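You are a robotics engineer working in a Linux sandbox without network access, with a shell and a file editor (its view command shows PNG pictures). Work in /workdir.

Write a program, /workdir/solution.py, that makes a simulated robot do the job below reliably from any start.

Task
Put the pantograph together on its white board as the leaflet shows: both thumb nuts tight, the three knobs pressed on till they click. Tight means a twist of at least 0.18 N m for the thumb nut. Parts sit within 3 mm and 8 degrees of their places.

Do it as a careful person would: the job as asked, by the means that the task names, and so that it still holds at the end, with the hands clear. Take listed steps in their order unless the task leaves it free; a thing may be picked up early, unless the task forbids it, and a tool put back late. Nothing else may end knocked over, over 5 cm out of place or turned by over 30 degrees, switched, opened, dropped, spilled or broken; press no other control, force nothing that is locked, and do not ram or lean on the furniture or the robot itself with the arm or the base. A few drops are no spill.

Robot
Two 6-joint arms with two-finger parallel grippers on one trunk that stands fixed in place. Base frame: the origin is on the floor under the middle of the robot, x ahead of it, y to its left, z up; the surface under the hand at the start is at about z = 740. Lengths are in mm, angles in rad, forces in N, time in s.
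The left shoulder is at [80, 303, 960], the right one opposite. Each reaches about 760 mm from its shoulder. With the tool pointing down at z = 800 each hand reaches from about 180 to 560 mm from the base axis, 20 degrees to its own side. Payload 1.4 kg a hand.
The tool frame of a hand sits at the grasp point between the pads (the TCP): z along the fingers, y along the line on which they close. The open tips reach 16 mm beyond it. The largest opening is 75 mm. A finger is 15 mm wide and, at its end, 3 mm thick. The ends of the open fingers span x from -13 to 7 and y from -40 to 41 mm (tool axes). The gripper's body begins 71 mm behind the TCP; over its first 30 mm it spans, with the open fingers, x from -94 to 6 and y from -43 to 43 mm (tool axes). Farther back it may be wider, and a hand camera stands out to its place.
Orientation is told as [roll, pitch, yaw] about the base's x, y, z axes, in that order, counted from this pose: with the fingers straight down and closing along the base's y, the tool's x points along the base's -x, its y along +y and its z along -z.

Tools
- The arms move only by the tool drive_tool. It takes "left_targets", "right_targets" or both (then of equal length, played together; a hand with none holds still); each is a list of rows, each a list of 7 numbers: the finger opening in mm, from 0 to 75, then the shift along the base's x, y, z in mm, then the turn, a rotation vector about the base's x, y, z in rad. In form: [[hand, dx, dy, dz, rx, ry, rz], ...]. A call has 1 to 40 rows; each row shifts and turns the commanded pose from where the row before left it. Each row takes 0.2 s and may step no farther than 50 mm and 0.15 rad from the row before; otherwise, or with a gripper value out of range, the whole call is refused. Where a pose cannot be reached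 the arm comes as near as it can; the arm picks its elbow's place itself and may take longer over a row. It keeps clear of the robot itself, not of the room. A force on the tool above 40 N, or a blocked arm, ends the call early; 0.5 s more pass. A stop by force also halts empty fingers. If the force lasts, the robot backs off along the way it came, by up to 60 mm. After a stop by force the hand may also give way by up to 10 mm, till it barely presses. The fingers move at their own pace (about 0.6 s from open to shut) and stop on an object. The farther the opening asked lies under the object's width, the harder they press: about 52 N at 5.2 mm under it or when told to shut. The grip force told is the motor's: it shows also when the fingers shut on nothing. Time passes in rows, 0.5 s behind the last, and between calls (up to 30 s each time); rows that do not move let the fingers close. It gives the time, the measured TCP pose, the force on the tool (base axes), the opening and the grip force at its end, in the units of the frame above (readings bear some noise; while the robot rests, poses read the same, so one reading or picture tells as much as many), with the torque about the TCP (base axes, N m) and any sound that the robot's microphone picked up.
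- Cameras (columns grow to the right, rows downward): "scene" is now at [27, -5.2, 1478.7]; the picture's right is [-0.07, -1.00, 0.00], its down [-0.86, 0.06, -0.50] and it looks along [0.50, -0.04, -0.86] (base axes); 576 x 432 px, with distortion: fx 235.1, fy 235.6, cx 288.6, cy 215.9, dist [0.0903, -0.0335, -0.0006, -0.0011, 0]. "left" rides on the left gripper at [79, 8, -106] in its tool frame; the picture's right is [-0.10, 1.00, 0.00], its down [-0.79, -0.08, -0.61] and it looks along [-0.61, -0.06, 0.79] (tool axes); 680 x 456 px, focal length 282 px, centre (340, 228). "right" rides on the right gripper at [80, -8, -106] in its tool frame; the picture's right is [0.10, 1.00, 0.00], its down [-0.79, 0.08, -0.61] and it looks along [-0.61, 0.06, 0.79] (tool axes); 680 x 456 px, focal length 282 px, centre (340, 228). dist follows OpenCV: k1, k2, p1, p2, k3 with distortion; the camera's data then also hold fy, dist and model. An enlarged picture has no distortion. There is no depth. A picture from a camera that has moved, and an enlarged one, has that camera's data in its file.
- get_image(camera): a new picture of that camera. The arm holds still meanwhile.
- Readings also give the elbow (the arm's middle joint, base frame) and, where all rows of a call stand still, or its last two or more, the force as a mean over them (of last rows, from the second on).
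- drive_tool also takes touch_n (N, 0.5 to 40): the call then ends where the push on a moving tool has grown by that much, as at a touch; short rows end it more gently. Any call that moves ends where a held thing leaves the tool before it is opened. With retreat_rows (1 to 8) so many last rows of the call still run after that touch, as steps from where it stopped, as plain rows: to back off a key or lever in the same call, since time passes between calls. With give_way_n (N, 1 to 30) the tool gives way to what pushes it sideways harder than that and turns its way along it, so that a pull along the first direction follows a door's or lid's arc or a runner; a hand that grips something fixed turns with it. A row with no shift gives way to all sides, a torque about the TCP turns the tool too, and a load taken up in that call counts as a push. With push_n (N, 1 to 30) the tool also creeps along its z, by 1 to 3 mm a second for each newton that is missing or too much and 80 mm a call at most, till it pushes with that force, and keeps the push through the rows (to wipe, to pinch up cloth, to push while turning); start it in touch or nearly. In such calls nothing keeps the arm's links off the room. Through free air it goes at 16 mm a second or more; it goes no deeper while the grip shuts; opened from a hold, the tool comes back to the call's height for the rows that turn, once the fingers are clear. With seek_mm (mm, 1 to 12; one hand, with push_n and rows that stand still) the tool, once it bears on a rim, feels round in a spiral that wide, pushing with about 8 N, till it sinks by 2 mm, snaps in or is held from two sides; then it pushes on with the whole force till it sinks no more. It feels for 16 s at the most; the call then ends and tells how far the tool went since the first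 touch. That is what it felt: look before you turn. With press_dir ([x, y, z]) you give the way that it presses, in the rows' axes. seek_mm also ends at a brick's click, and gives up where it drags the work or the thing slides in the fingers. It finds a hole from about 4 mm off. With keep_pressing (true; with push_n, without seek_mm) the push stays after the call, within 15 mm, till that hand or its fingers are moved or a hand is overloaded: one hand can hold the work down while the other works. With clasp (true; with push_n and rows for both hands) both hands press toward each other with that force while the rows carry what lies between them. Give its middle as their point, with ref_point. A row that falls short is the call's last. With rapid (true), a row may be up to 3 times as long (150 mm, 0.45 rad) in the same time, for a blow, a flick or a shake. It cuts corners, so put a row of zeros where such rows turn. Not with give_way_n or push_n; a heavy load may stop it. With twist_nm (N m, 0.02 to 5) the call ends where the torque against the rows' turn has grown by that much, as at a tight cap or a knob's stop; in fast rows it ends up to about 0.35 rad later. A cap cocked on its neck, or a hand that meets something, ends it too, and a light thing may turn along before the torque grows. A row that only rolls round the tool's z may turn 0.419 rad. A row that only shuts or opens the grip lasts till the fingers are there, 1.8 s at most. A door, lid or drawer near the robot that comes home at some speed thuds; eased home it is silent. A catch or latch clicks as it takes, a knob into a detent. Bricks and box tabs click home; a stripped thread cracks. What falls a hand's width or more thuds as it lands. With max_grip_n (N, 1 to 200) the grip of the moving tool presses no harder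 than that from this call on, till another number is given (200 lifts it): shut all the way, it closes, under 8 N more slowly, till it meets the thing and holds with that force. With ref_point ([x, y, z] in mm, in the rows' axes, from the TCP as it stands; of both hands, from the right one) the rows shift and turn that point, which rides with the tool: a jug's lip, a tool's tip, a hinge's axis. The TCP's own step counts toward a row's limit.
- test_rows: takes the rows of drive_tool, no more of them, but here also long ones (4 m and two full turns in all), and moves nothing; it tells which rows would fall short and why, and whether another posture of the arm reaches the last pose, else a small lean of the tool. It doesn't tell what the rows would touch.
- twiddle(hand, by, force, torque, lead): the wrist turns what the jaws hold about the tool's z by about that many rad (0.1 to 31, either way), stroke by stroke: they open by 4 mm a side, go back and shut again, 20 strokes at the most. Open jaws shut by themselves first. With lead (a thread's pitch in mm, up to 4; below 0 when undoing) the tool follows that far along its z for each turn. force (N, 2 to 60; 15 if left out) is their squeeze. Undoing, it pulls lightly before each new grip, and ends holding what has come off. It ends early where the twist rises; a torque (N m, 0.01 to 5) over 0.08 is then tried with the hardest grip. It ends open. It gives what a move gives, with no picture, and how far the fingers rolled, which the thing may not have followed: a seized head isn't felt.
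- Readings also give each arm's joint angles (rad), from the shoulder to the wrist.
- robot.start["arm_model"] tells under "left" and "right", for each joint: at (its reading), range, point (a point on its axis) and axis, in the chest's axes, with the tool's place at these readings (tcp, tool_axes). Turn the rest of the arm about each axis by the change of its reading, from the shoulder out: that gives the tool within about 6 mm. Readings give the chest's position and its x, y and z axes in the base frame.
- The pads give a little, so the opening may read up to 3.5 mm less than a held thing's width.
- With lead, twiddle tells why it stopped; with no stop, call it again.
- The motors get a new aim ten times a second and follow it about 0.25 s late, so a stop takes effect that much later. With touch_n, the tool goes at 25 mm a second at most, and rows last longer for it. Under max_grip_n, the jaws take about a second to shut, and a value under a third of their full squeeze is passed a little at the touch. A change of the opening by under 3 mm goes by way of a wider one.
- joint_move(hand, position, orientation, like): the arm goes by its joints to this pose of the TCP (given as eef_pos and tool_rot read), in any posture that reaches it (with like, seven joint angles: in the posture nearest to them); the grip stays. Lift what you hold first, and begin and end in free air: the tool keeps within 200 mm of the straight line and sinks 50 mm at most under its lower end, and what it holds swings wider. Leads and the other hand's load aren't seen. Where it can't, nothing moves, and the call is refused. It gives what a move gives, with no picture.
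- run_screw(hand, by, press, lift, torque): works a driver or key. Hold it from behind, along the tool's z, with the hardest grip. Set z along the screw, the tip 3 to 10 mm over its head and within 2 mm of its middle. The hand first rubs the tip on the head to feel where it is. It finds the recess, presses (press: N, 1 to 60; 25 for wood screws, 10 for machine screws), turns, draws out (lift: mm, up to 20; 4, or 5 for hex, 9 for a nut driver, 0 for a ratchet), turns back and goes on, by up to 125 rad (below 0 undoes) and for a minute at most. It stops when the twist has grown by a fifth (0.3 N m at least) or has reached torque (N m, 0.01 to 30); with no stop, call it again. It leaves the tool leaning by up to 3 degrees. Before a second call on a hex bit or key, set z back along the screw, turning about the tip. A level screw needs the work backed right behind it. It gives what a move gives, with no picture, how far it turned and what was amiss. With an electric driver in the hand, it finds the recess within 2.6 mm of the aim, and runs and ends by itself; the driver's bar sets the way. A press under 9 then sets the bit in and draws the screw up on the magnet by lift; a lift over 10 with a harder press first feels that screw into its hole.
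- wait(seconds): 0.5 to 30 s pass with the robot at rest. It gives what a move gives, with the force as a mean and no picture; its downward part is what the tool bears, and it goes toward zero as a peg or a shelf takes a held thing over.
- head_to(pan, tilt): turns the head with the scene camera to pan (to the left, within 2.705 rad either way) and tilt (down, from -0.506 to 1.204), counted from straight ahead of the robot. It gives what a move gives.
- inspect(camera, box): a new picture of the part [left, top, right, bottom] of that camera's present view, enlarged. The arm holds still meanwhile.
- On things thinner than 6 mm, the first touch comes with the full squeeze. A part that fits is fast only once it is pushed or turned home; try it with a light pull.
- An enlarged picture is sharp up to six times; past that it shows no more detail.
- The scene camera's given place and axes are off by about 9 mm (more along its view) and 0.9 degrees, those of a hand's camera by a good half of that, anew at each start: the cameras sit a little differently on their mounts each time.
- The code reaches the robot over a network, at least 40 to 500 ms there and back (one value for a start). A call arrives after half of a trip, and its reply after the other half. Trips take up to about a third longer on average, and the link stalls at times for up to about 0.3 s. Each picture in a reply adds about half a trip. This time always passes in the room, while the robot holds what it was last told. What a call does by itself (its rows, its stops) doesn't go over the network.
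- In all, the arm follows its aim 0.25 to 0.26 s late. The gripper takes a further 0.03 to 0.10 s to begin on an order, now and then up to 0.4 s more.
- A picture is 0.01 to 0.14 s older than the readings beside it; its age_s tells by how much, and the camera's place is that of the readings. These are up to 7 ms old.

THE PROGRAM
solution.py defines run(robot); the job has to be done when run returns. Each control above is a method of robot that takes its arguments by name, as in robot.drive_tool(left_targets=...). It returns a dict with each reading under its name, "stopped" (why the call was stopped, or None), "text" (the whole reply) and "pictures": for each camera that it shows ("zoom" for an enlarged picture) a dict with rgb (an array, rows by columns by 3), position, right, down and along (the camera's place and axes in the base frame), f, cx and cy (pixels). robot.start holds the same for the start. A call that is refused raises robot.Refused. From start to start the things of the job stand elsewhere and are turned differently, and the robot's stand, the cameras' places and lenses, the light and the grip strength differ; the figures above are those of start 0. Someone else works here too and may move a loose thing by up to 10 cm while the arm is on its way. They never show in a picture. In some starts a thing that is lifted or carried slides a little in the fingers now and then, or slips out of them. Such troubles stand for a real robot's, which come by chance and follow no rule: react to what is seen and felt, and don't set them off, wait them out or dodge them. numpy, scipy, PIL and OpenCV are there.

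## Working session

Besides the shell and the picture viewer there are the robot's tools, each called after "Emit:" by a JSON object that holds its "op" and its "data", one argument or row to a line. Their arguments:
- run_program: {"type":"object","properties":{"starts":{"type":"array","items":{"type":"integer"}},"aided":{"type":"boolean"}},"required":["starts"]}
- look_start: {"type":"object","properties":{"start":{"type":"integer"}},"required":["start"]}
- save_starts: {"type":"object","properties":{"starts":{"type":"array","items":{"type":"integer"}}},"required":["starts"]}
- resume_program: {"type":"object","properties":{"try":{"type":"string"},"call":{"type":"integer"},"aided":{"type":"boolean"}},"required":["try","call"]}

Start 0 reads:
t: 0.0
left_eef_pos: [314.3, 354.8, 950.9]
left_tool_rot: [0.01, 0.014, 0.004]
left_wrist_force: [-0.3, -0.9, 0.6]
left_moment: [-0.03, 0.02, 0.01]
left_width: 74.9
left_finger_force: 0.1
left_joint angles: [-0.176, 0.136, 0.0, 1.798, 1.22, 1.583, -0.171]
left_elbow: [115.1, 310.0, 1222.0]
right_eef_pos: [304.5, -375.1, 1006.7]
right_tool_rot: [0.003, -0.016, 0.014]
right_wrist_force: [0.3, 0.7, 0.5]
right_moment: [-0.01, 0.0, 0.01]
right_width: 74.9
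right_finger_force: 0.1
right_joint angles: [-0.257, 0.089, 0.0, 1.623, 1.414, 1.564, -0.271]
right_elbow: [102.0, -311.0, 1223.0]
chest position: [-0.0, -0.1, 960.1]
chest axes: [[1.0, 0.0, 0.0], [0.0, 1.0, 0.0], [0.0, 0.0, 1.0]]
head pan, tilt: [-0.072, 1.045]
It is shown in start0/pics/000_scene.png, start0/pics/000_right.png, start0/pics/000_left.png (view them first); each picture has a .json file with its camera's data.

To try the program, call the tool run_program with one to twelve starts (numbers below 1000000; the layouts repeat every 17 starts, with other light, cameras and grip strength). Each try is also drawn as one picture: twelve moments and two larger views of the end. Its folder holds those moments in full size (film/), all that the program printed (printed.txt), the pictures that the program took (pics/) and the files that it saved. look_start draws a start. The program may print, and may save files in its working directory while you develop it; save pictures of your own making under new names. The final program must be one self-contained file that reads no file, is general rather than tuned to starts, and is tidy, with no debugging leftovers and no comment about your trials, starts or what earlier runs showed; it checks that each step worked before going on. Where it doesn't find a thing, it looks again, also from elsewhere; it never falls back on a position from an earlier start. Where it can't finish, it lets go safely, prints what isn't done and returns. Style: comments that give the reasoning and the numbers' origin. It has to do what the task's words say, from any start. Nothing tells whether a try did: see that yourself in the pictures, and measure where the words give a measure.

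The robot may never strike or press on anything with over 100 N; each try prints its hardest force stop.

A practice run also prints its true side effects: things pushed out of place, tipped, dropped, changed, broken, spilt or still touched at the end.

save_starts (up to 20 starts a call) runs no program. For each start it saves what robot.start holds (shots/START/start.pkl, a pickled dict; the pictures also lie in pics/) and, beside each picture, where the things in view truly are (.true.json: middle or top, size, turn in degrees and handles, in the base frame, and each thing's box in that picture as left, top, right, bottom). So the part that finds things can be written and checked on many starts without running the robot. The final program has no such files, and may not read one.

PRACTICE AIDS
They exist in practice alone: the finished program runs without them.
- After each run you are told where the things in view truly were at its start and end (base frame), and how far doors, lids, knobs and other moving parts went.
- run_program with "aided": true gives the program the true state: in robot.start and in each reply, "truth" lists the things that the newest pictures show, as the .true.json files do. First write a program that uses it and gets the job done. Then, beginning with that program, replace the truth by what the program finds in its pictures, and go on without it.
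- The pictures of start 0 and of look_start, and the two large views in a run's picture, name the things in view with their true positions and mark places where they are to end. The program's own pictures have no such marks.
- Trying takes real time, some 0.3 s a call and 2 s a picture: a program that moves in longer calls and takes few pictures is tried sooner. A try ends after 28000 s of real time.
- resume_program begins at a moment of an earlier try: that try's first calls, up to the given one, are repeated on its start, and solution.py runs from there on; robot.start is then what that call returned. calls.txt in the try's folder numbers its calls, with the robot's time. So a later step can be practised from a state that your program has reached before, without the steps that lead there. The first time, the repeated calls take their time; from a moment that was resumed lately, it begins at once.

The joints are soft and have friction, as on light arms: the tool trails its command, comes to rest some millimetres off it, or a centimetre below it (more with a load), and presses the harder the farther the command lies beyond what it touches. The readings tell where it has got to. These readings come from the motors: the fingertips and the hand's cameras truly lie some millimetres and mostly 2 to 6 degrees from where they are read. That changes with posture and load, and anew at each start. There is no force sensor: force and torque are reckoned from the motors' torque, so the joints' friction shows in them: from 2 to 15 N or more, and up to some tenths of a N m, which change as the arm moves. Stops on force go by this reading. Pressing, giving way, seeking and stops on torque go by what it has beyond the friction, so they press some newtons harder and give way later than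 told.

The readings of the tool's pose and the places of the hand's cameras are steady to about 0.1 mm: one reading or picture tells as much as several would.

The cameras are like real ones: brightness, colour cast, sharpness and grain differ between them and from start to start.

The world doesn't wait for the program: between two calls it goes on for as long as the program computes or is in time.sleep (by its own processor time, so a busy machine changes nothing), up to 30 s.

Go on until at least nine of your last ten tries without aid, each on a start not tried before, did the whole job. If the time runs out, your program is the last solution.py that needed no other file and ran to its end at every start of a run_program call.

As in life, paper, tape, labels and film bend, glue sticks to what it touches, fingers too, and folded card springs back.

```bash
cd /workdir && ls -laR . | head -50 && cat start0/pics/*.json; nproc; free -g; python3 -c "import cv2, scipy, numpy; print(cv2.__version__, scipy.__version__, numpy.__version__)"
```

```text
.:
total 16
drwxr-xr-x  4 agent agent 4096 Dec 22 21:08 .
drwxr-xr-x 22 root  root  4096 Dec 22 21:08 ..
drwxr-xr-x  2 agent agent 4096 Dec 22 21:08 pics
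drwxr-xr-x  3 agent agent 4096 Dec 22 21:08 start0

./pics:
total 8
drwxr-xr-x 2 agent agent 4096 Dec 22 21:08 .
drwxr-xr-x 4 agent agent 4096 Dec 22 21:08 ..

./start0:
total 12
drwxr-xr-x 3 agent agent 4096 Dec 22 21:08 .
drwxr-xr-x 4 agent agent 4096 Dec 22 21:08 ..
drwxr-xr-x 2 agent agent 4096 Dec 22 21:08 pics

./start0/pics:
total 1104
drwxr-xr-x 2 agent agent   4096 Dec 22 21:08 .
drwxr-xr-x 3 agent agent   4096 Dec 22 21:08 ..
-rw-r--r-- 1 agent agent    196 Jan  1  1970 000_left.json
-rw-r--r-- 1 agent agent 435663 Jan  1  1970 000_left.png
-rw-r--r-- 1 agent agent    195 Jan  1  1970 000_right.json
-rw-r--r-- 1 agent agent 372372 Jan  1  1970 000_right.png
-rw-r--r-- 1 agent agent    274 Jan  1  1970 000_scene.json
-rw-r--r-- 1 agent agent 298334 Jan  1  1970 000_scene.png
{"position": [236.7, 360.9, 1059.0], "right": [0.0941, 0.9956, 0.0089], "down": [0.7954, -0.0806, 0.6007], "along": [0.5987, -0.0494, -0.7994], "f": 282.3, "cx": 340.0, "cy": 228.0, "age_s": 0.11}{"position": [224.2, -384.8, 1111.4], "right": [-0.1115, 0.9938, 0.0017], "down": [0.7758, 0.086, 0.6251], "along": [0.6212, 0.071, -0.7805], "f": 282.3, "cx": 340.0, "cy": 228.0, "age_s": 0.115}{"position": [27.0, -5.2, 1478.7], "right": [-0.0707, -0.9975, 0.0], "down": [-0.8627, 0.0612, -0.502], "along": [0.5008, -0.0355, -0.8649], "f": 235.1, "cx": 288.6, "cy": 215.9, "fy": 235.6, "dist": [0.0903, -0.0335, -0.0006, -0.0011, 0], "model": "radial", "age_s": 0.125}2
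               total        used        free      shared  buff/cache   available
Mem:               3           0           3           0           0           3
Swap:              0           0           0
4.12.0 1.16.1 2.3.5
```

View /workdir/start0/pics/000_scene.png

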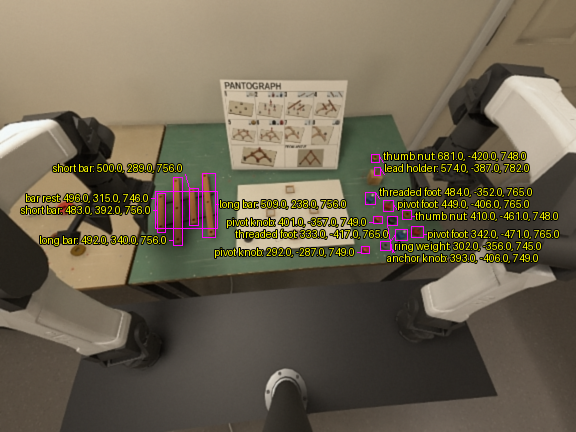

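View /workdir/start0/pics/000_right.png

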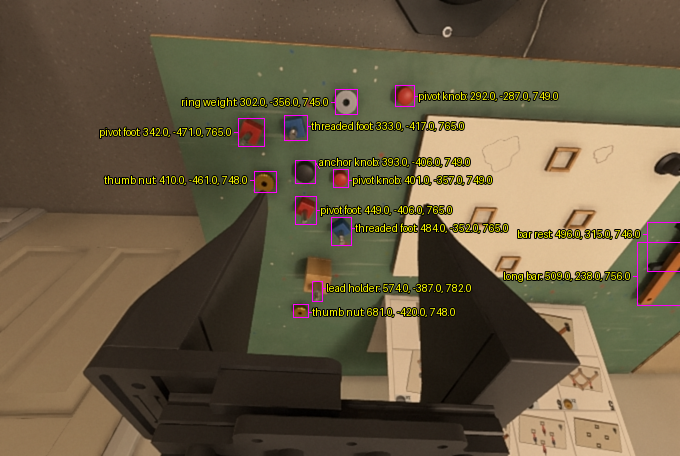

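View /workdir/start0/pics/000_left.png

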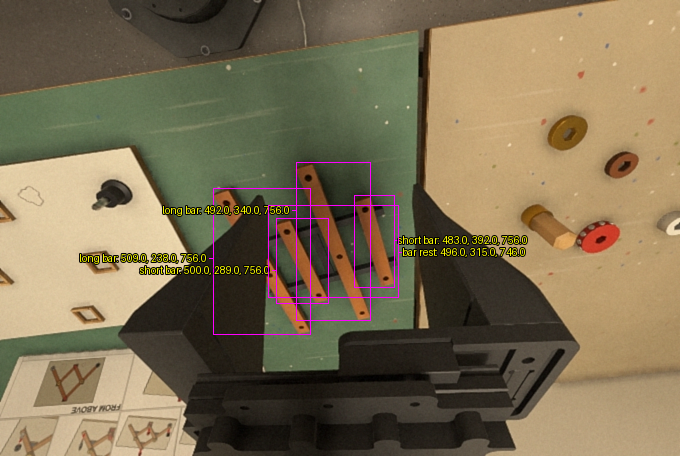

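Emit:
{"op": "save_starts", "data": {
  "starts": [0,1,2,3,4,5,6,7,8,9,10,11,12,13,14,15,16]
}}

```text
shots/0: start.pkl, pics/000_scene.true.json, pics/000_right.true.json, pics/000_left.true.json
shots/1: start.pkl, pics/000_scene.true.json, pics/000_right.true.json, pics/000_left.true.json
shots/2: start.pkl, pics/000_scene.true.json, pics/000_right.true.json, pics/000_left.true.json
shots/3: start.pkl, pics/000_scene.true.json, pics/000_right.true.json, pics/000_left.true.json
shots/4: start.pkl, pics/000_scene.true.json, pics/000_right.true.json, pics/000_left.true.json
shots/5: start.pkl, pics/000_scene.true.json, pics/000_right.true.json, pics/000_left.true.json
shots/6: start.pkl, pics/000_scene.true.json, pics/000_right.true.json, pics/000_left.true.json
shots/7: start.pkl, pics/000_scene.true.json, pics/000_right.true.json, pics/000_left.true.json
shots/8: start.pkl, pics/000_scene.true.json, pics/000_right.true.json, pics/000_left.true.json
shots/9: start.pkl, pics/000_scene.true.json, pics/000_right.true.json, pics/000_left.true.json
shots/10: start.pkl, pics/000_scene.true.json, pics/000_right.true.json, pics/000_left.true.json
shots/11: start.pkl, pics/000_scene.true.json, pics/000_right.true.json, pics/000_left.true.json
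shots/12: start.pkl, pics/000_scene.true.json, pics/000_right.true.json, pics/000_left.true.json
shots/13: start.pkl, pics/000_scene.true.json, pics/000_right.true.json, pics/000_left.true.json
shots/14: start.pkl, pics/000_scene.true.json, pics/000_right.true.json, pics/000_left.true.json
shots/15: start.pkl, pics/000_scene.true.json, pics/000_right.true.json, pics/000_left.true.json
shots/16: start.pkl, pics/000_scene.true.json, pics/000_right.true.json, pics/000_left.true.json
```

```bash
cd /workdir && cat > solution.py <<'EOF'
import numpy as np, pickle
from PIL import Image
def run(robot):
    s = robot.start
    print({k:v for k,v in s.items() if k!='pictures'})
    boxes=[[210,70,360,180],[218,88,290,125],[280,88,352,125],[220,118,292,150],[280,118,352,150],[225,140,290,175],[280,140,345,175],[230,175,350,260]]
    for i,b in enumerate(boxes):
        r=robot.inspect(camera='scene',box=b)
        p=r['pictures']['zoom']
        print(r['text'], {k:v for k,v in p.items() if k!='rgb'}, p['rgb'].shape)
EOF
```

```text
(no output)
```

Emit:
{"op": "run_program", "data": {
  "starts": [0],
  "aided": true
}}

```text
start 0: the program ran to its end; ended at 1 s after 8 calls; force stops 0; side effects: none; picture: runs/002_start0/film.png
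truly, at the start (base frame, mm): threaded foot middle [333.0, -417.0, 765.0], turned -76.0 degrees; threaded foot middle [484.0, -352.0, 765.0], turned 39.0 degrees; pivot foot middle [342.0, -471.0, 765.0], turned 64.0 degrees; pivot foot middle [449.0, -406.0, 765.0], turned 64.0 degrees; long bar middle [509.0, 238.0, 756.0], turned 10.0 degrees; short bar middle [500.0, 289.0, 756.0], turned 10.0 degrees; long bar middle [492.0, 340.0, 756.0], turned 10.0 degrees; short bar middle [483.0, 392.0, 756.0], turned 10.0 degrees; lead holder middle [574.0, -387.0, 782.0], turned -99.0 degrees; ring weight middle [302.0, -356.0, 745.0], turned 57.0 degrees; thumb nut middle [681.0, -420.0, 748.0], turned 154.0 degrees; thumb nut middle [410.0, -461.0, 748.0], turned 54.0 degrees; pivot knob middle [292.0, -287.0, 749.0], turned -11.0 degrees; pivot knob middle [401.0, -357.0, 749.0], turned 10.0 degrees; anchor knob middle [393.0, -406.0, 749.0], turned -72.0 degrees; bar rest middle [496.0, 315.0, 746.0], turned -80.0 degrees
truly, at the end (base frame, mm): threaded foot middle [333.0, -417.0, 765.0], turned -76.0 degrees; threaded foot middle [484.0, -352.0, 765.0], turned 39.0 degrees; pivot foot middle [342.0, -471.0, 765.0], turned 64.0 degrees; pivot foot middle [449.0, -406.0, 765.0], turned 64.0 degrees; long bar middle [509.0, 238.0, 756.0], turned 10.0 degrees; short bar middle [500.0, 289.0, 756.0], turned 10.0 degrees; long bar middle [492.0, 340.0, 756.0], turned 10.0 degrees; short bar middle [483.0, 392.0, 756.0], turned 10.0 degrees; lead holder middle [574.0, -387.0, 782.0], turned -99.0 degrees; ring weight middle [302.0, -356.0, 745.0], turned 57.0 degrees; thumb nut middle [681.0, -420.0, 748.0], turned 154.0 degrees; thumb nut middle [410.0, -461.0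, 748.0], turned 54.0 degrees; pivot knob middle [292.0, -287.0, 749.0], turned -11.0 degrees; pivot knob middle [401.0, -357.0, 749.0], turned 10.0 degrees; anchor knob middle [393.0, -406.0, 749.0], turned -72.0 degrees; bar rest middle [496.0, 315.0, 746.0], turned -80.0 degrees
se, False], 'tcp': [304.7, -374.8, 46.6], 'tool_axes': [[-0.9998, -0.0141, -0.0162], [-0.0141, 0.9999, 0.0036], [0.0161, 0.0038, -0.9999]]}}}
3.88 times; it has an f, cx and cy of its own {'position': array([  27. ,   -5.2, 1478.7]), 'right': array([-0.0707, -0.9975,  0.    ]), 'down': array([-0.8627,  0.0612, -0.502 ]), 'along': array([ 0.5008, -0.0355, -0.8649]), 'f': 912.6, 'cx': 301.2, 'cy': 560.7, 'age_s': 0.095} (435, 576, 3)
8.16 times; it has an f, cx and cy of its own {'position': array([  27. ,   -5.2, 1478.7]), 'right': array([-0.0707, -0.9975,  0.    ]), 'down': array([-0.8627,  0.0612, -0.502 ]), 'along': array([ 0.5008, -0.0355, -0.8649]), 'f': 1919.5, 'cx': 564.4, 'cy': 1089.5, 'age_s': 0.125} (435, 576, 3)
8.13 times; it has an f, cx and cy of its own {'position': array([  27. ,   -5.2, 1478.7]), 'right': array([-0.0707, -0.9975,  0.    ]), 'down': array([-0.8627,  0.0612, -0.502 ]), 'along': array([ 0.5008, -0.0355, -0.8649]), 'f': 1911.0, 'cx': 68.9, 'cy': 1086.3, 'age_s': 0.121} (435, 576, 3)
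8.12 times; it has an f, cx and cy of its own {'position': array([  27. ,   -5.2, 1478.7]), 'right': array([-0.0707, -0.9975,  0.    ]), 'down': array([-0.8627,  0.0612, -0.502 ]), 'along': array([ 0.5008, -0.0355, -0.8649]), 'f': 1908.9, 'cx': 548.5, 'cy': 871.3, 'age_s': 0.118} (435, 576, 3)
8.09 times; it has an f, cx and cy of its own {'position': array([  27. ,   -5.2, 1478.7]), 'right': array([-0.0707, -0.9975,  0.    ]), 'down': array([-0.8627,  0.0612, -0.502 ]), 'along': array([ 0.5008, -0.0355, -0.8649]), 'f': 1902.6, 'cx': 68.5, 'cy': 869.8, 'age_s': 0.124} (435, 576, 3)
8.94 times; it has an f, cx and cy of its own {'position': array([  27. ,   -5.2, 1478.7]), 'right': array([-0.0707, -0.9975,  0.    ]), 'down': array([-0.8627,  0.0612, -0.502 ]), 'along': array([ 0.5008, -0.0355, -0.8649]), 'f': 2102.2, 'cx': 563.3, 'cy': 733.4, 'age_s': 0.121} (435, 576, 3)
8.92 times; it has an f, cx and cy of its own {'position': array([  27. ,   -5.2, 1478.7]), 'right': array([-0.0707, -0.9975,  0.    ]), 'down': array([-0.8627,  0.0612, -0.502 ]), 'along': array([ 0.5008, -0.0355, -0.8649]), 'f': 2097.0, 'cx': 76.3, 'cy': 732.9, 'age_s': 0.118} (435, 576, 3)
4.83 times; it has an f, cx and cy of its own {'position': array([  27. ,   -5.2, 1478.7]), 'right': array([-0.0707, -0.9975,  0.    ]), 'down': array([-0.8627,  0.0612, -0.502 ]), 'along': array([ 0.5008, -0.0355, -0.8649]), 'f': 1134.8, 'cx': 280.9, 'cy': 209.7, 'age_s': 0.104} (435, 576, 3)
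```

```bash
cd /workdir && ls -R runs/002_start0 | head -60; cat runs/002_start0/printed.txt | head -c 9000; cat shots/0/pics/000_scene.true.json
```

```text
runs/002_start0:
calls.txt
film
film.png
pics
printed.txt
solution.py

runs/002_start0/film:
00_0s.png
01_0s.png
02_0s.png
03_0s.png
04_0s.png
05_0s.png
06_1s.png
07_1s.png
08_1s.png
09_1s.png
10_1s.png
11_1s.png

runs/002_start0/pics:
000_left.json
000_left.png
000_right.json
000_right.png
000_scene.json
000_scene.png
001_zoom.json
001_zoom.png
002_zoom.json
002_zoom.png
003_zoom.json
003_zoom.png
004_zoom.json
004_zoom.png
005_zoom.json
005_zoom.png
006_zoom.json
006_zoom.png
007_zoom.json
007_zoom.png
008_zoom.json
008_zoom.png
{'stopped': None, 'text': 't: 0.0\nleft_eef_pos: [314.3, 354.8, 950.9]\nleft_tool_rot: [0.01, 0.014, 0.004]\nleft_wrist_force: [-0.3, -0.9, 0.6]\nleft_moment: [-0.03, 0.02, 0.01]\nleft_width: 74.9\nleft_finger_force: 0.1\nleft_joint angles: [-0.176, 0.136, 0.0, 1.798, 1.22, 1.583, -0.171]\nleft_elbow: [115.1, 310.0, 1222.0]\nright_eef_pos: [304.5, -375.1, 1006.7]\nright_tool_rot: [0.003, -0.016, 0.014]\nright_wrist_force: [0.3, 0.7, 0.5]\nright_moment: [-0.01, 0.0, 0.01]\nright_width: 74.9\nright_finger_force: 0.1\nright_joint angles: [-0.257, 0.089, 0.0, 1.623, 1.414, 1.564, -0.271]\nright_elbow: [102.0, -311.0, 1223.0]\nchest position: [-0.0, -0.1, 960.1]\nchest axes: [[1.0, 0.0, 0.0], [0.0, 1.0, 0.0], [0.0, 0.0, 1.0]]\nhead pan, tilt: [-0.072, 1.045]', 't': 0.0, 'left_eef_pos': [314.3, 354.8, 950.9], 'left_tool_rot': [0.01, 0.014, 0.004], 'left_wrist_force': [-0.3, -0.9, 0.6], 'left_moment': [-0.03, 0.02, 0.01], 'left_width': 74.9, 'left_finger_force': 0.1, 'left_joint angles': [-0.176, 0.136, 0.0, 1.798, 1.22, 1.583, -0.171], 'left_elbow': [115.1, 310.0, 1222.0], 'right_eef_pos': [304.5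, -375.1, 1006.7], 'right_tool_rot': [0.003, -0.016, 0.014], 'right_wrist_force': [0.3, 0.7, 0.5], 'right_moment': [-0.01, 0.0, 0.01], 'right_width': 74.9, 'right_finger_force': 0.1, 'right_joint angles': [-0.257, 0.089, 0.0, 1.623, 1.414, 1.564, -0.271], 'right_elbow': [102.0, -311.0, 1223.0], 'chest position': [-0.0, -0.1, 960.1], 'chest axes': [[1.0, 0.0, 0.0], [0.0, 1.0, 0.0], [0.0, 0.0, 1.0]], 'head pan, tilt': [-0.072, 1.045], 'truth': [{'name': 'threaded foot', 'centre': [333.0, -417.0, 765.0], 'size': [22.0, 22.0, 50.0], 'yaw': -76.0, 'tilt': 0, 'foot_top_z': [740.0, 790.0]}, {'name': 'threaded foot', 'centre': [484.0, -352.0, 765.0], 'size': [22.0, 22.0, 50.0], 'yaw': 39.0, 'tilt': 0, 'foot_top_z': [740.0, 790.0]}, {'name': 'pivot foot', 'centre': [342.0, -471.0, 765.0], 'size': [22.0, 22.0, 49.0], 'yaw': 64.0, 'tilt': 0, 'foot_top_z': [740.0, 789.0]}, {'name': 'pivot foot', 'centre': [449.0, -406.0, 765.0], 'size': [22.0, 22.0, 49.0], 'yaw': 64.0, 'tilt': 0, 'foot_top_z': [740.0, 789.0]}, {'name': 'long bar', 'centre': [509.0, 238.0, 756.0], 'size': [272.0, 20.0, 9.0], 'yaw': 10.0, 'tilt': 0, 'foot_top_z': [752.0, 761.0]}, {'name': 'short bar', 'centre': [500.0, 289.0, 756.0], 'size': [150.0, 20.0, 9.0], 'yaw': 10.0, 'tilt': 0, 'foot_top_z': [752.0, 761.0]}, {'name': 'long bar', 'centre': [492.0, 340.0, 756.0], 'size': [272.0, 20.0, 9.0], 'yaw': 10.0, 'tilt': 0, 'foot_top_z': [752.0, 761.0]}, {'name': 'short bar', 'centre': [483.0, 392.0, 756.0], 'size': [150.0, 20.0, 9.0], 'yaw': 10.0, 'tilt': 0, 'foot_top_z': [752.0, 761.0]}, {'name': 'lead holder', 'centre': [574.0, -387.0, 782.0], 'size': [16.0, 16.0, 71.0], 'yaw': -99.0, 'tilt': 0, 'foot_top_z': [746.0, 817.0]}, {'name': 'ring weight', 'centre': [302.0, -356.0, 745.0], 'size': [26.0, 26.0, 10.0], 'yaw': 57.0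, 'tilt': 0, 'foot_top_z': [740.0, 750.0]}, {'name': 'thumb nut', 'centre': [681.0, -420.0, 748.0], 'size': [27.0, 27.0, 16.0], 'yaw': 154.0, 'tilt': 0, 'foot_top_z': [740.0, 756.0]}, {'name': 'thumb nut', 'centre': [410.0, -461.0, 748.0], 'size': [27.0, 27.0, 16.0], 'yaw': 54.0, 'tilt': 0, 'foot_top_z': [740.0, 756.0]}, {'name': 'pivot knob', 'centre': [292.0, -287.0, 749.0], 'size': [20.0, 20.0, 18.0], 'yaw': -11.0, 'tilt': 0, 'foot_top_z': [740.0, 758.0]}, {'name': 'pivot knob', 'centre': [401.0, -357.0, 749.0], 'size': [20.0, 20.0, 18.0], 'yaw': 10.0, 'tilt': 0, 'foot_top_z': [740.0, 758.0]}, {'name': 'anchor knob', 'centre': [393.0, -406.0, 749.0], 'size': [27.0, 27.0, 18.0], 'yaw': -72.0, 'tilt': 0, 'foot_top_z': [740.0, 758.0]}, {'name': 'bar rest', 'centre': [496.0, 315.0, 746.0], 'size': [200.0, 100.0, 12.0], 'yaw': -80.0, 'tilt': 0, 'foot_top_z': [740.0, 752.0]}], 'arm_model': {'left': {'at': [-0.17558, 0.13631, 0.0, 1.79769, 1.21964, 1.58354, -0.17174], 'range': [[-2.58309, 3.01942], [-1.53589, 2.05949], [0.0, 0.0], [0.03491, 3.05433], [-1.53589, 1.53589], [0.03491, 3.10669], [-2.05949, 2.05949]], 'point': [[60.0, 300.0, -40.9], [79.7, 303.5, 0.0], [79.7, 303.5, 0.0], [115.0, 309.7, 261.6], [361.5, 353.5, 230.6], [399.5, 360.2, 156.1], [360.1, 353.7, 121.3]], 'axis': [[0.0, 0.0, -1.0], [-0.1746, 0.9846, 0.0], [0.0, 0.0, 0.0], [-0.1746, 0.9846, 0.0], [-0.1746, 0.9846, 0.0], [0.9846, 0.1746, -0.012], [0.0141, -0.0104, 0.9998]], 'slides': [False, False, False, False, False, False, False], 'tcp': [314.3, 354.9, -9.1], 'tool_axes': [[-0.9999, -0.0038, 0.014], [-0.0037, 0.9999, 0.0104], [-0.0141, 0.0104, -0.9998]]}, 'right': {'at': [-0.25604, 0.08901, 0.0, 1.62403, 1.41389, 1.56294, -0.27], 'range': [[-2.58309, 3.01942], [-1.53589, 2.05949], [0.0, 0.0], [0.03491, 3.05433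], [-1.53589, 1.53589], [0.03491, 3.10669], [-2.05949, 2.05949]], 'point': [[60.0, -300.0, -40.9], [79.4, -305.0, 0.0], [79.4, -305.0, 0.0], [102.1, -311.0, 263.0], [344.9, -374.6, 287.6], [384.2, -384.9, 214.2], [346.5, -374.7, 178.3]], 'axis': [[0.0, 0.0, 1.0], [0.2532, 0.9674, 0.0], [0.0, 0.0, 0.0], [0.2532, 0.9674, 0.0], [0.2532, 0.9674, 0.0], [-0.9673, 0.2532, -0.0147], [0.0161, 0.0038, -0.9999]], 'slides': [False, False, False, False, False, False, False], 'tcp': [304.7, -374.8, 46.6], 'tool_axes': [[-0.9998, -0.0141, -0.0162], [-0.0141, 0.9999, 0.0036], [0.0161, 0.0038, -0.9999]]}}}
3.88 times; it has an f, cx and cy of its own {'position': array([  27. ,   -5.2, 1478.7]), 'right': array([-0.0707, -0.9975,  0.    ]), 'down': array([-0.8627,  0.0612, -0.502 ]), 'along': array([ 0.5008, -0.0355, -0.8649]), 'f': 912.6, 'cx': 301.2, 'cy': 560.7, 'age_s': 0.095} (435, 576, 3)
8.16 times; it has an f, cx and cy of its own {'position': array([  27. ,   -5.2, 1478.7]), 'right': array([-0.0707, -0.9975,  0.    ]), 'down': array([-0.8627,  0.0612, -0.502 ]), 'along': array([ 0.5008, -0.0355, -0.8649]), 'f': 1919.5, 'cx': 564.4, 'cy': 1089.5, 'age_s': 0.125} (435, 576, 3)
8.13 times; it has an f, cx and cy of its own {'position': array([  27. ,   -5.2, 1478.7]), 'right': array([-0.0707, -0.9975,  0.    ]), 'down': array([-0.8627,  0.0612, -0.502 ]), 'along': array([ 0.5008, -0.0355, -0.8649]), 'f': 1911.0, 'cx': 68.9, 'cy': 1086.3, 'age_s': 0.121} (435, 576, 3)
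8.12 times; it has an f, cx and cy of its own {'position': array([  27. ,   -5.2, 1478.7]), 'right': array([-0.0707, -0.9975,  0.    ]), 'down': array([-0.8627,  0.0612, -0.502 ]), 'along': array([ 0.5008, -0.0355, -0.8649]), 'f': 1908.9, 'cx': 548.5, 'cy': 871.3, 'age_s': 0.118} (435, 576, 3)
8.09 times; it has an f, cx and cy of its own {'position': array([  27. ,   -5.2, 1478.7]), 'right': array([-0.0707, -0.9975,  0.    ]), 'down': array([-0.8627,  0.0612, -0.502 ]), 'along': array([ 0.5008, -0.0355, -0.8649]), 'f': 1902.6, 'cx': 68.5, 'cy': 869.8, 'age_s': 0.124} (435, 576, 3)
8.94 times; it has an f, cx and cy of its own {'position': array([  27. ,   -5.2, 1478.7]), 'right': array([-0.0707, -0.9975,  0.    ]), 'down': array([-0.8627,  0.0612, -0.502 ]), 'along': array([ 0.5008, -0.0355, -0.8649]), 'f': 2102.2, 'cx': 563.3, 'cy': 733.4, 'age_s': 0.121} (435, 576, 3)
8.92 times; it has an f, cx and cy of its own {'position': array([  27. ,   -5.2, 1478.7]), 'right': array([-0.0707, -0.9975,  0.    ]), 'down': array([-0.8627,  0.0612, -0.502 ]), 'along': array([ 0.5008, -0.0355, -0.8649]), 'f': 2097.0, 'cx': 76.3, 'cy': 732.9, 'age_s': 0.118} (435, 576, 3)
4.83 times; it has an f, cx and cy of its own {'position': array([  27. ,   -5.2, 1478.7]), 'right': array([-0.0707, -0.9975,  0.    ]), 'down': array([-0.8627,  0.0612, -0.502 ]), 'along': array([ 0.5008, -0.0355, -0.8649]), 'f': 1134.8, 'cx': 280.9, 'cy': 209.7, 'age_s': 0.104} (435, 576, 3)
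{"time_s": 0.0, "things": [{"name": "threaded foot", "centre": [333.0, -417.0, 765.0], "size": [22.0, 22.0, 50.0], "yaw": -76.0, "tilt": 0, "foot_top_z": [740.0, 790.0], "box": [395, 229, 407, 240]}, {"name": "threaded foot", "centre": [484.0, -352.0, 765.0], "size": [22.0, 22.0, 50.0], "yaw": 39.0, "tilt": 0, "foot_top_z": [740.0, 790.0], "box": [365, 192, 375, 204]}, {"name": "pivot foot", "centre": [342.0, -471.0, 765.0], "size": [22.0, 22.0, 49.0], "yaw": 64.0, "tilt": 0, "foot_top_z": [740.0, 789.0], "box": [411, 226, 423, 237]}, {"name": "pivot foot", "centre": [449.0, -406.0, 765.0], "size": [22.0, 22.0, 49.0], "yaw": 64.0, "tilt": 0, "foot_top_z": [740.0, 789.0], "box": [383, 200, 393, 211]}, {"name": "long bar", "centre": [509.0, 238.0, 756.0], "size": [272.0, 20.0, 9.0], "yaw": 10.0, "tilt": 0, "foot_top_z": [752.0, 761.0], "box": [202, 173, 215, 237]}, {"name": "short bar", "centre": [500.0, 289.0, 756.0], "size": [150.0, 20.0, 9.0], "yaw": 10.0, "tilt": 0, "foot_top_z": [752.0, 761.0], "box": [189, 188, 198, 225]}, {"name": "long bar", "centre": [492.0, 340.0, 756.0], "size": [272.0, 20.0, 9.0], "yaw": 10.0, "tilt": 0, "foot_top_z": [752.0, 761.0], "box": [173, 177, 182, 245]}, {"name": "short bar", "centre": [483.0, 392.0, 756.0], "size": [150.0, 20.0, 9.0], "yaw": 10.0, "tilt": 0, "foot_top_z": [752.0, 761.0], "box": [157, 193, 165, 232]}, {"name": "lead holder", "centre": [574.0, -387.0, 782.0], "size": [16.0, 16.0, 71.0], "yaw": -99.0, "tilt": 0, "foot_top_z": [746.0, 817.0], "box": [374, 167, 380, 175]}, {"name": "ring weight", "centre": [302.0, -356.0, 745.0], "size": [26.0, 26.0, 10.0], "yaw": 57.0, "tilt": 0, "foot_top_z": [740.0, 750.0], "box": [380, 241, 390, 250]}, {"name": "thumb nut", "centre": [681.0, -420.0, 748.0], "size": [27.0, 27.0, 16.0],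 "yaw": 154.0, "tilt": 0, "foot_top_z": [740.0, 756.0], "box": [371, 154, 379, 162]}, {"name": "thumb nut", "centre": [410.0, -461.0, 748.0], "size": [27.0, 27.0, 16.0], "yaw": 54.0, "tilt": 0, "foot_top_z": [740.0, 756.0], "box": [402, 210, 411, 219]}, {"name": "pivot knob", "centre": [292.0, -287.0, 749.0], "size": [20.0, 20.0, 18.0], "yaw": -11.0, "tilt": 0, "foot_top_z": [740.0, 758.0], "box": [361, 246, 369, 253]}, {"name": "pivot knob", "centre": [401.0, -357.0, 749.0], "size": [20.0, 20.0, 18.0], "yaw": 10.0, "tilt": 0, "foot_top_z": [740.0, 758.0], "box": [373, 216, 382, 223]}, {"name": "anchor knob", "centre": [393.0, -406.0, 749.0], "size": [27.0, 27.0, 18.0], "yaw": -72.0, "tilt": 0, "foot_top_z": [740.0, 758.0], "box": [387, 216, 397, 225]}, {"name": "bar rest", "centre": [496.0, 315.0, 746.0], "size": [200.0, 100.0, 12.0], "yaw": -80.0, "tilt": 0, "foot_top_z": [740.0, 752.0], "box": [155, 191, 217, 228]}]}
```

View /workdir/runs/002_start0/film.png

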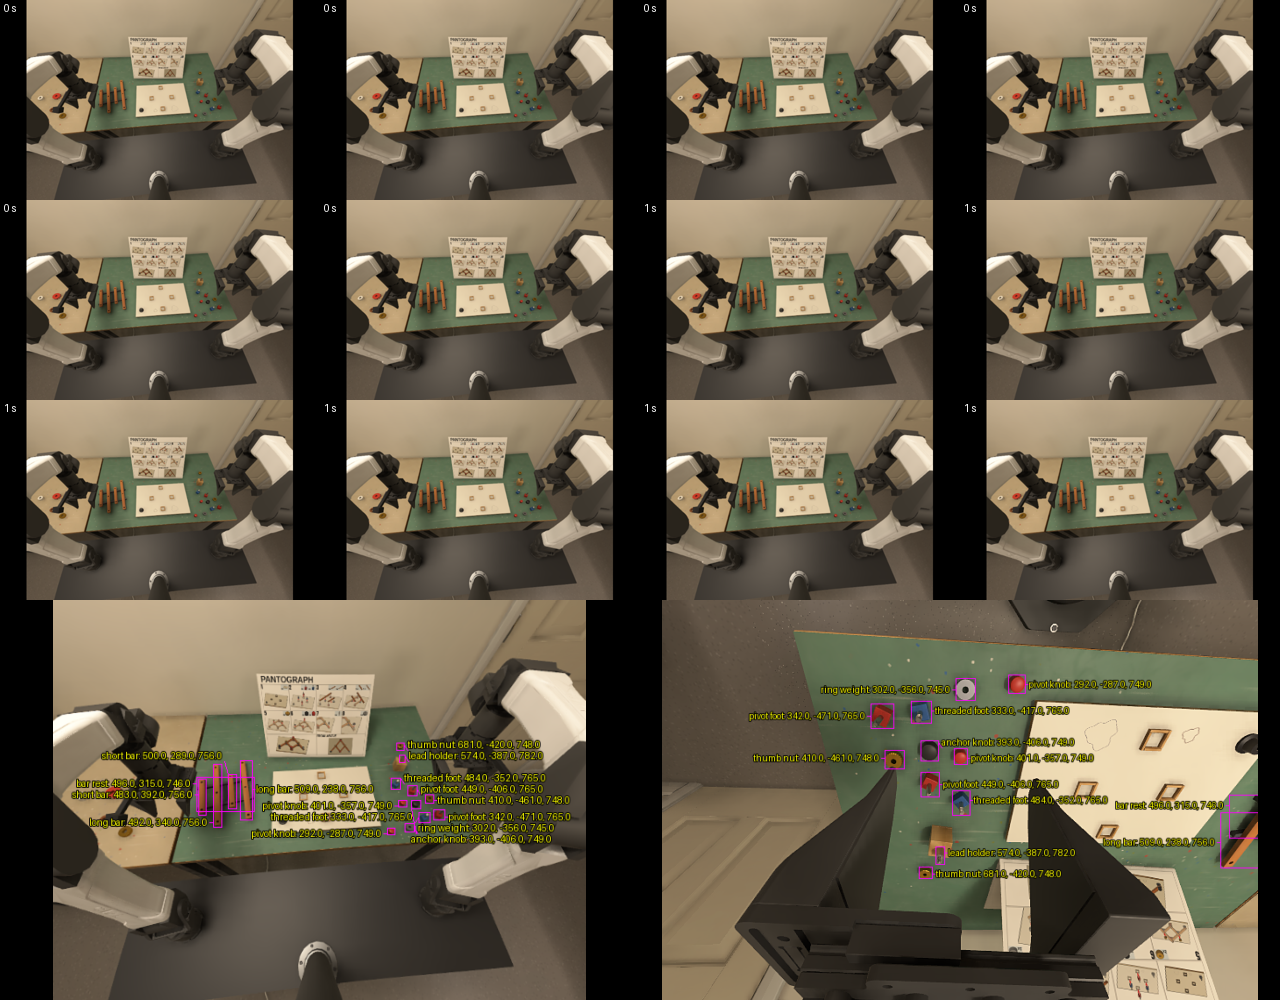

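```bash
cd /workdir && cat > mont.py <<'EOF'
import sys
from PIL import Image
out=sys.argv[1]; cols=int(sys.argv[2]); sc=float(sys.argv[3]); fs=sys.argv[4:]
ims=[Image.open(f).convert('RGB') for f in fs]
ims=[i.resize((int(i.width*sc),int(i.height*sc)),Image.LANCZOS) for i in ims]
w=max(i.width for i in ims); h=max(i.height for i in ims)
rows=(len(ims)+cols-1)//cols
M=Image.new('RGB',(w*cols,h*rows))
from PIL import ImageDraw
for k,i in enumerate(ims):
    ImageDraw.Draw(i).text((3,3),'/'.join(fs[k].split('/')[-3:]).replace('/pics',''),fill=(255,255,0))
    M.paste(i,((k%cols)*w,(k//cols)*h))
M.save(out)
EOF
P=runs/002_start0/pics; python3 mont.py /tmp/m.png 2 1.4 $P/002_zoom.png $P/003_zoom.png $P/004_zoom.png $P/005_zoom.png; python3 mont.py /tmp/m2.png 2 1.4 $P/001_zoom.png $P/008_zoom.png $P/006_zoom.png $P/007_zoom.png
```

```text
(no output)
```

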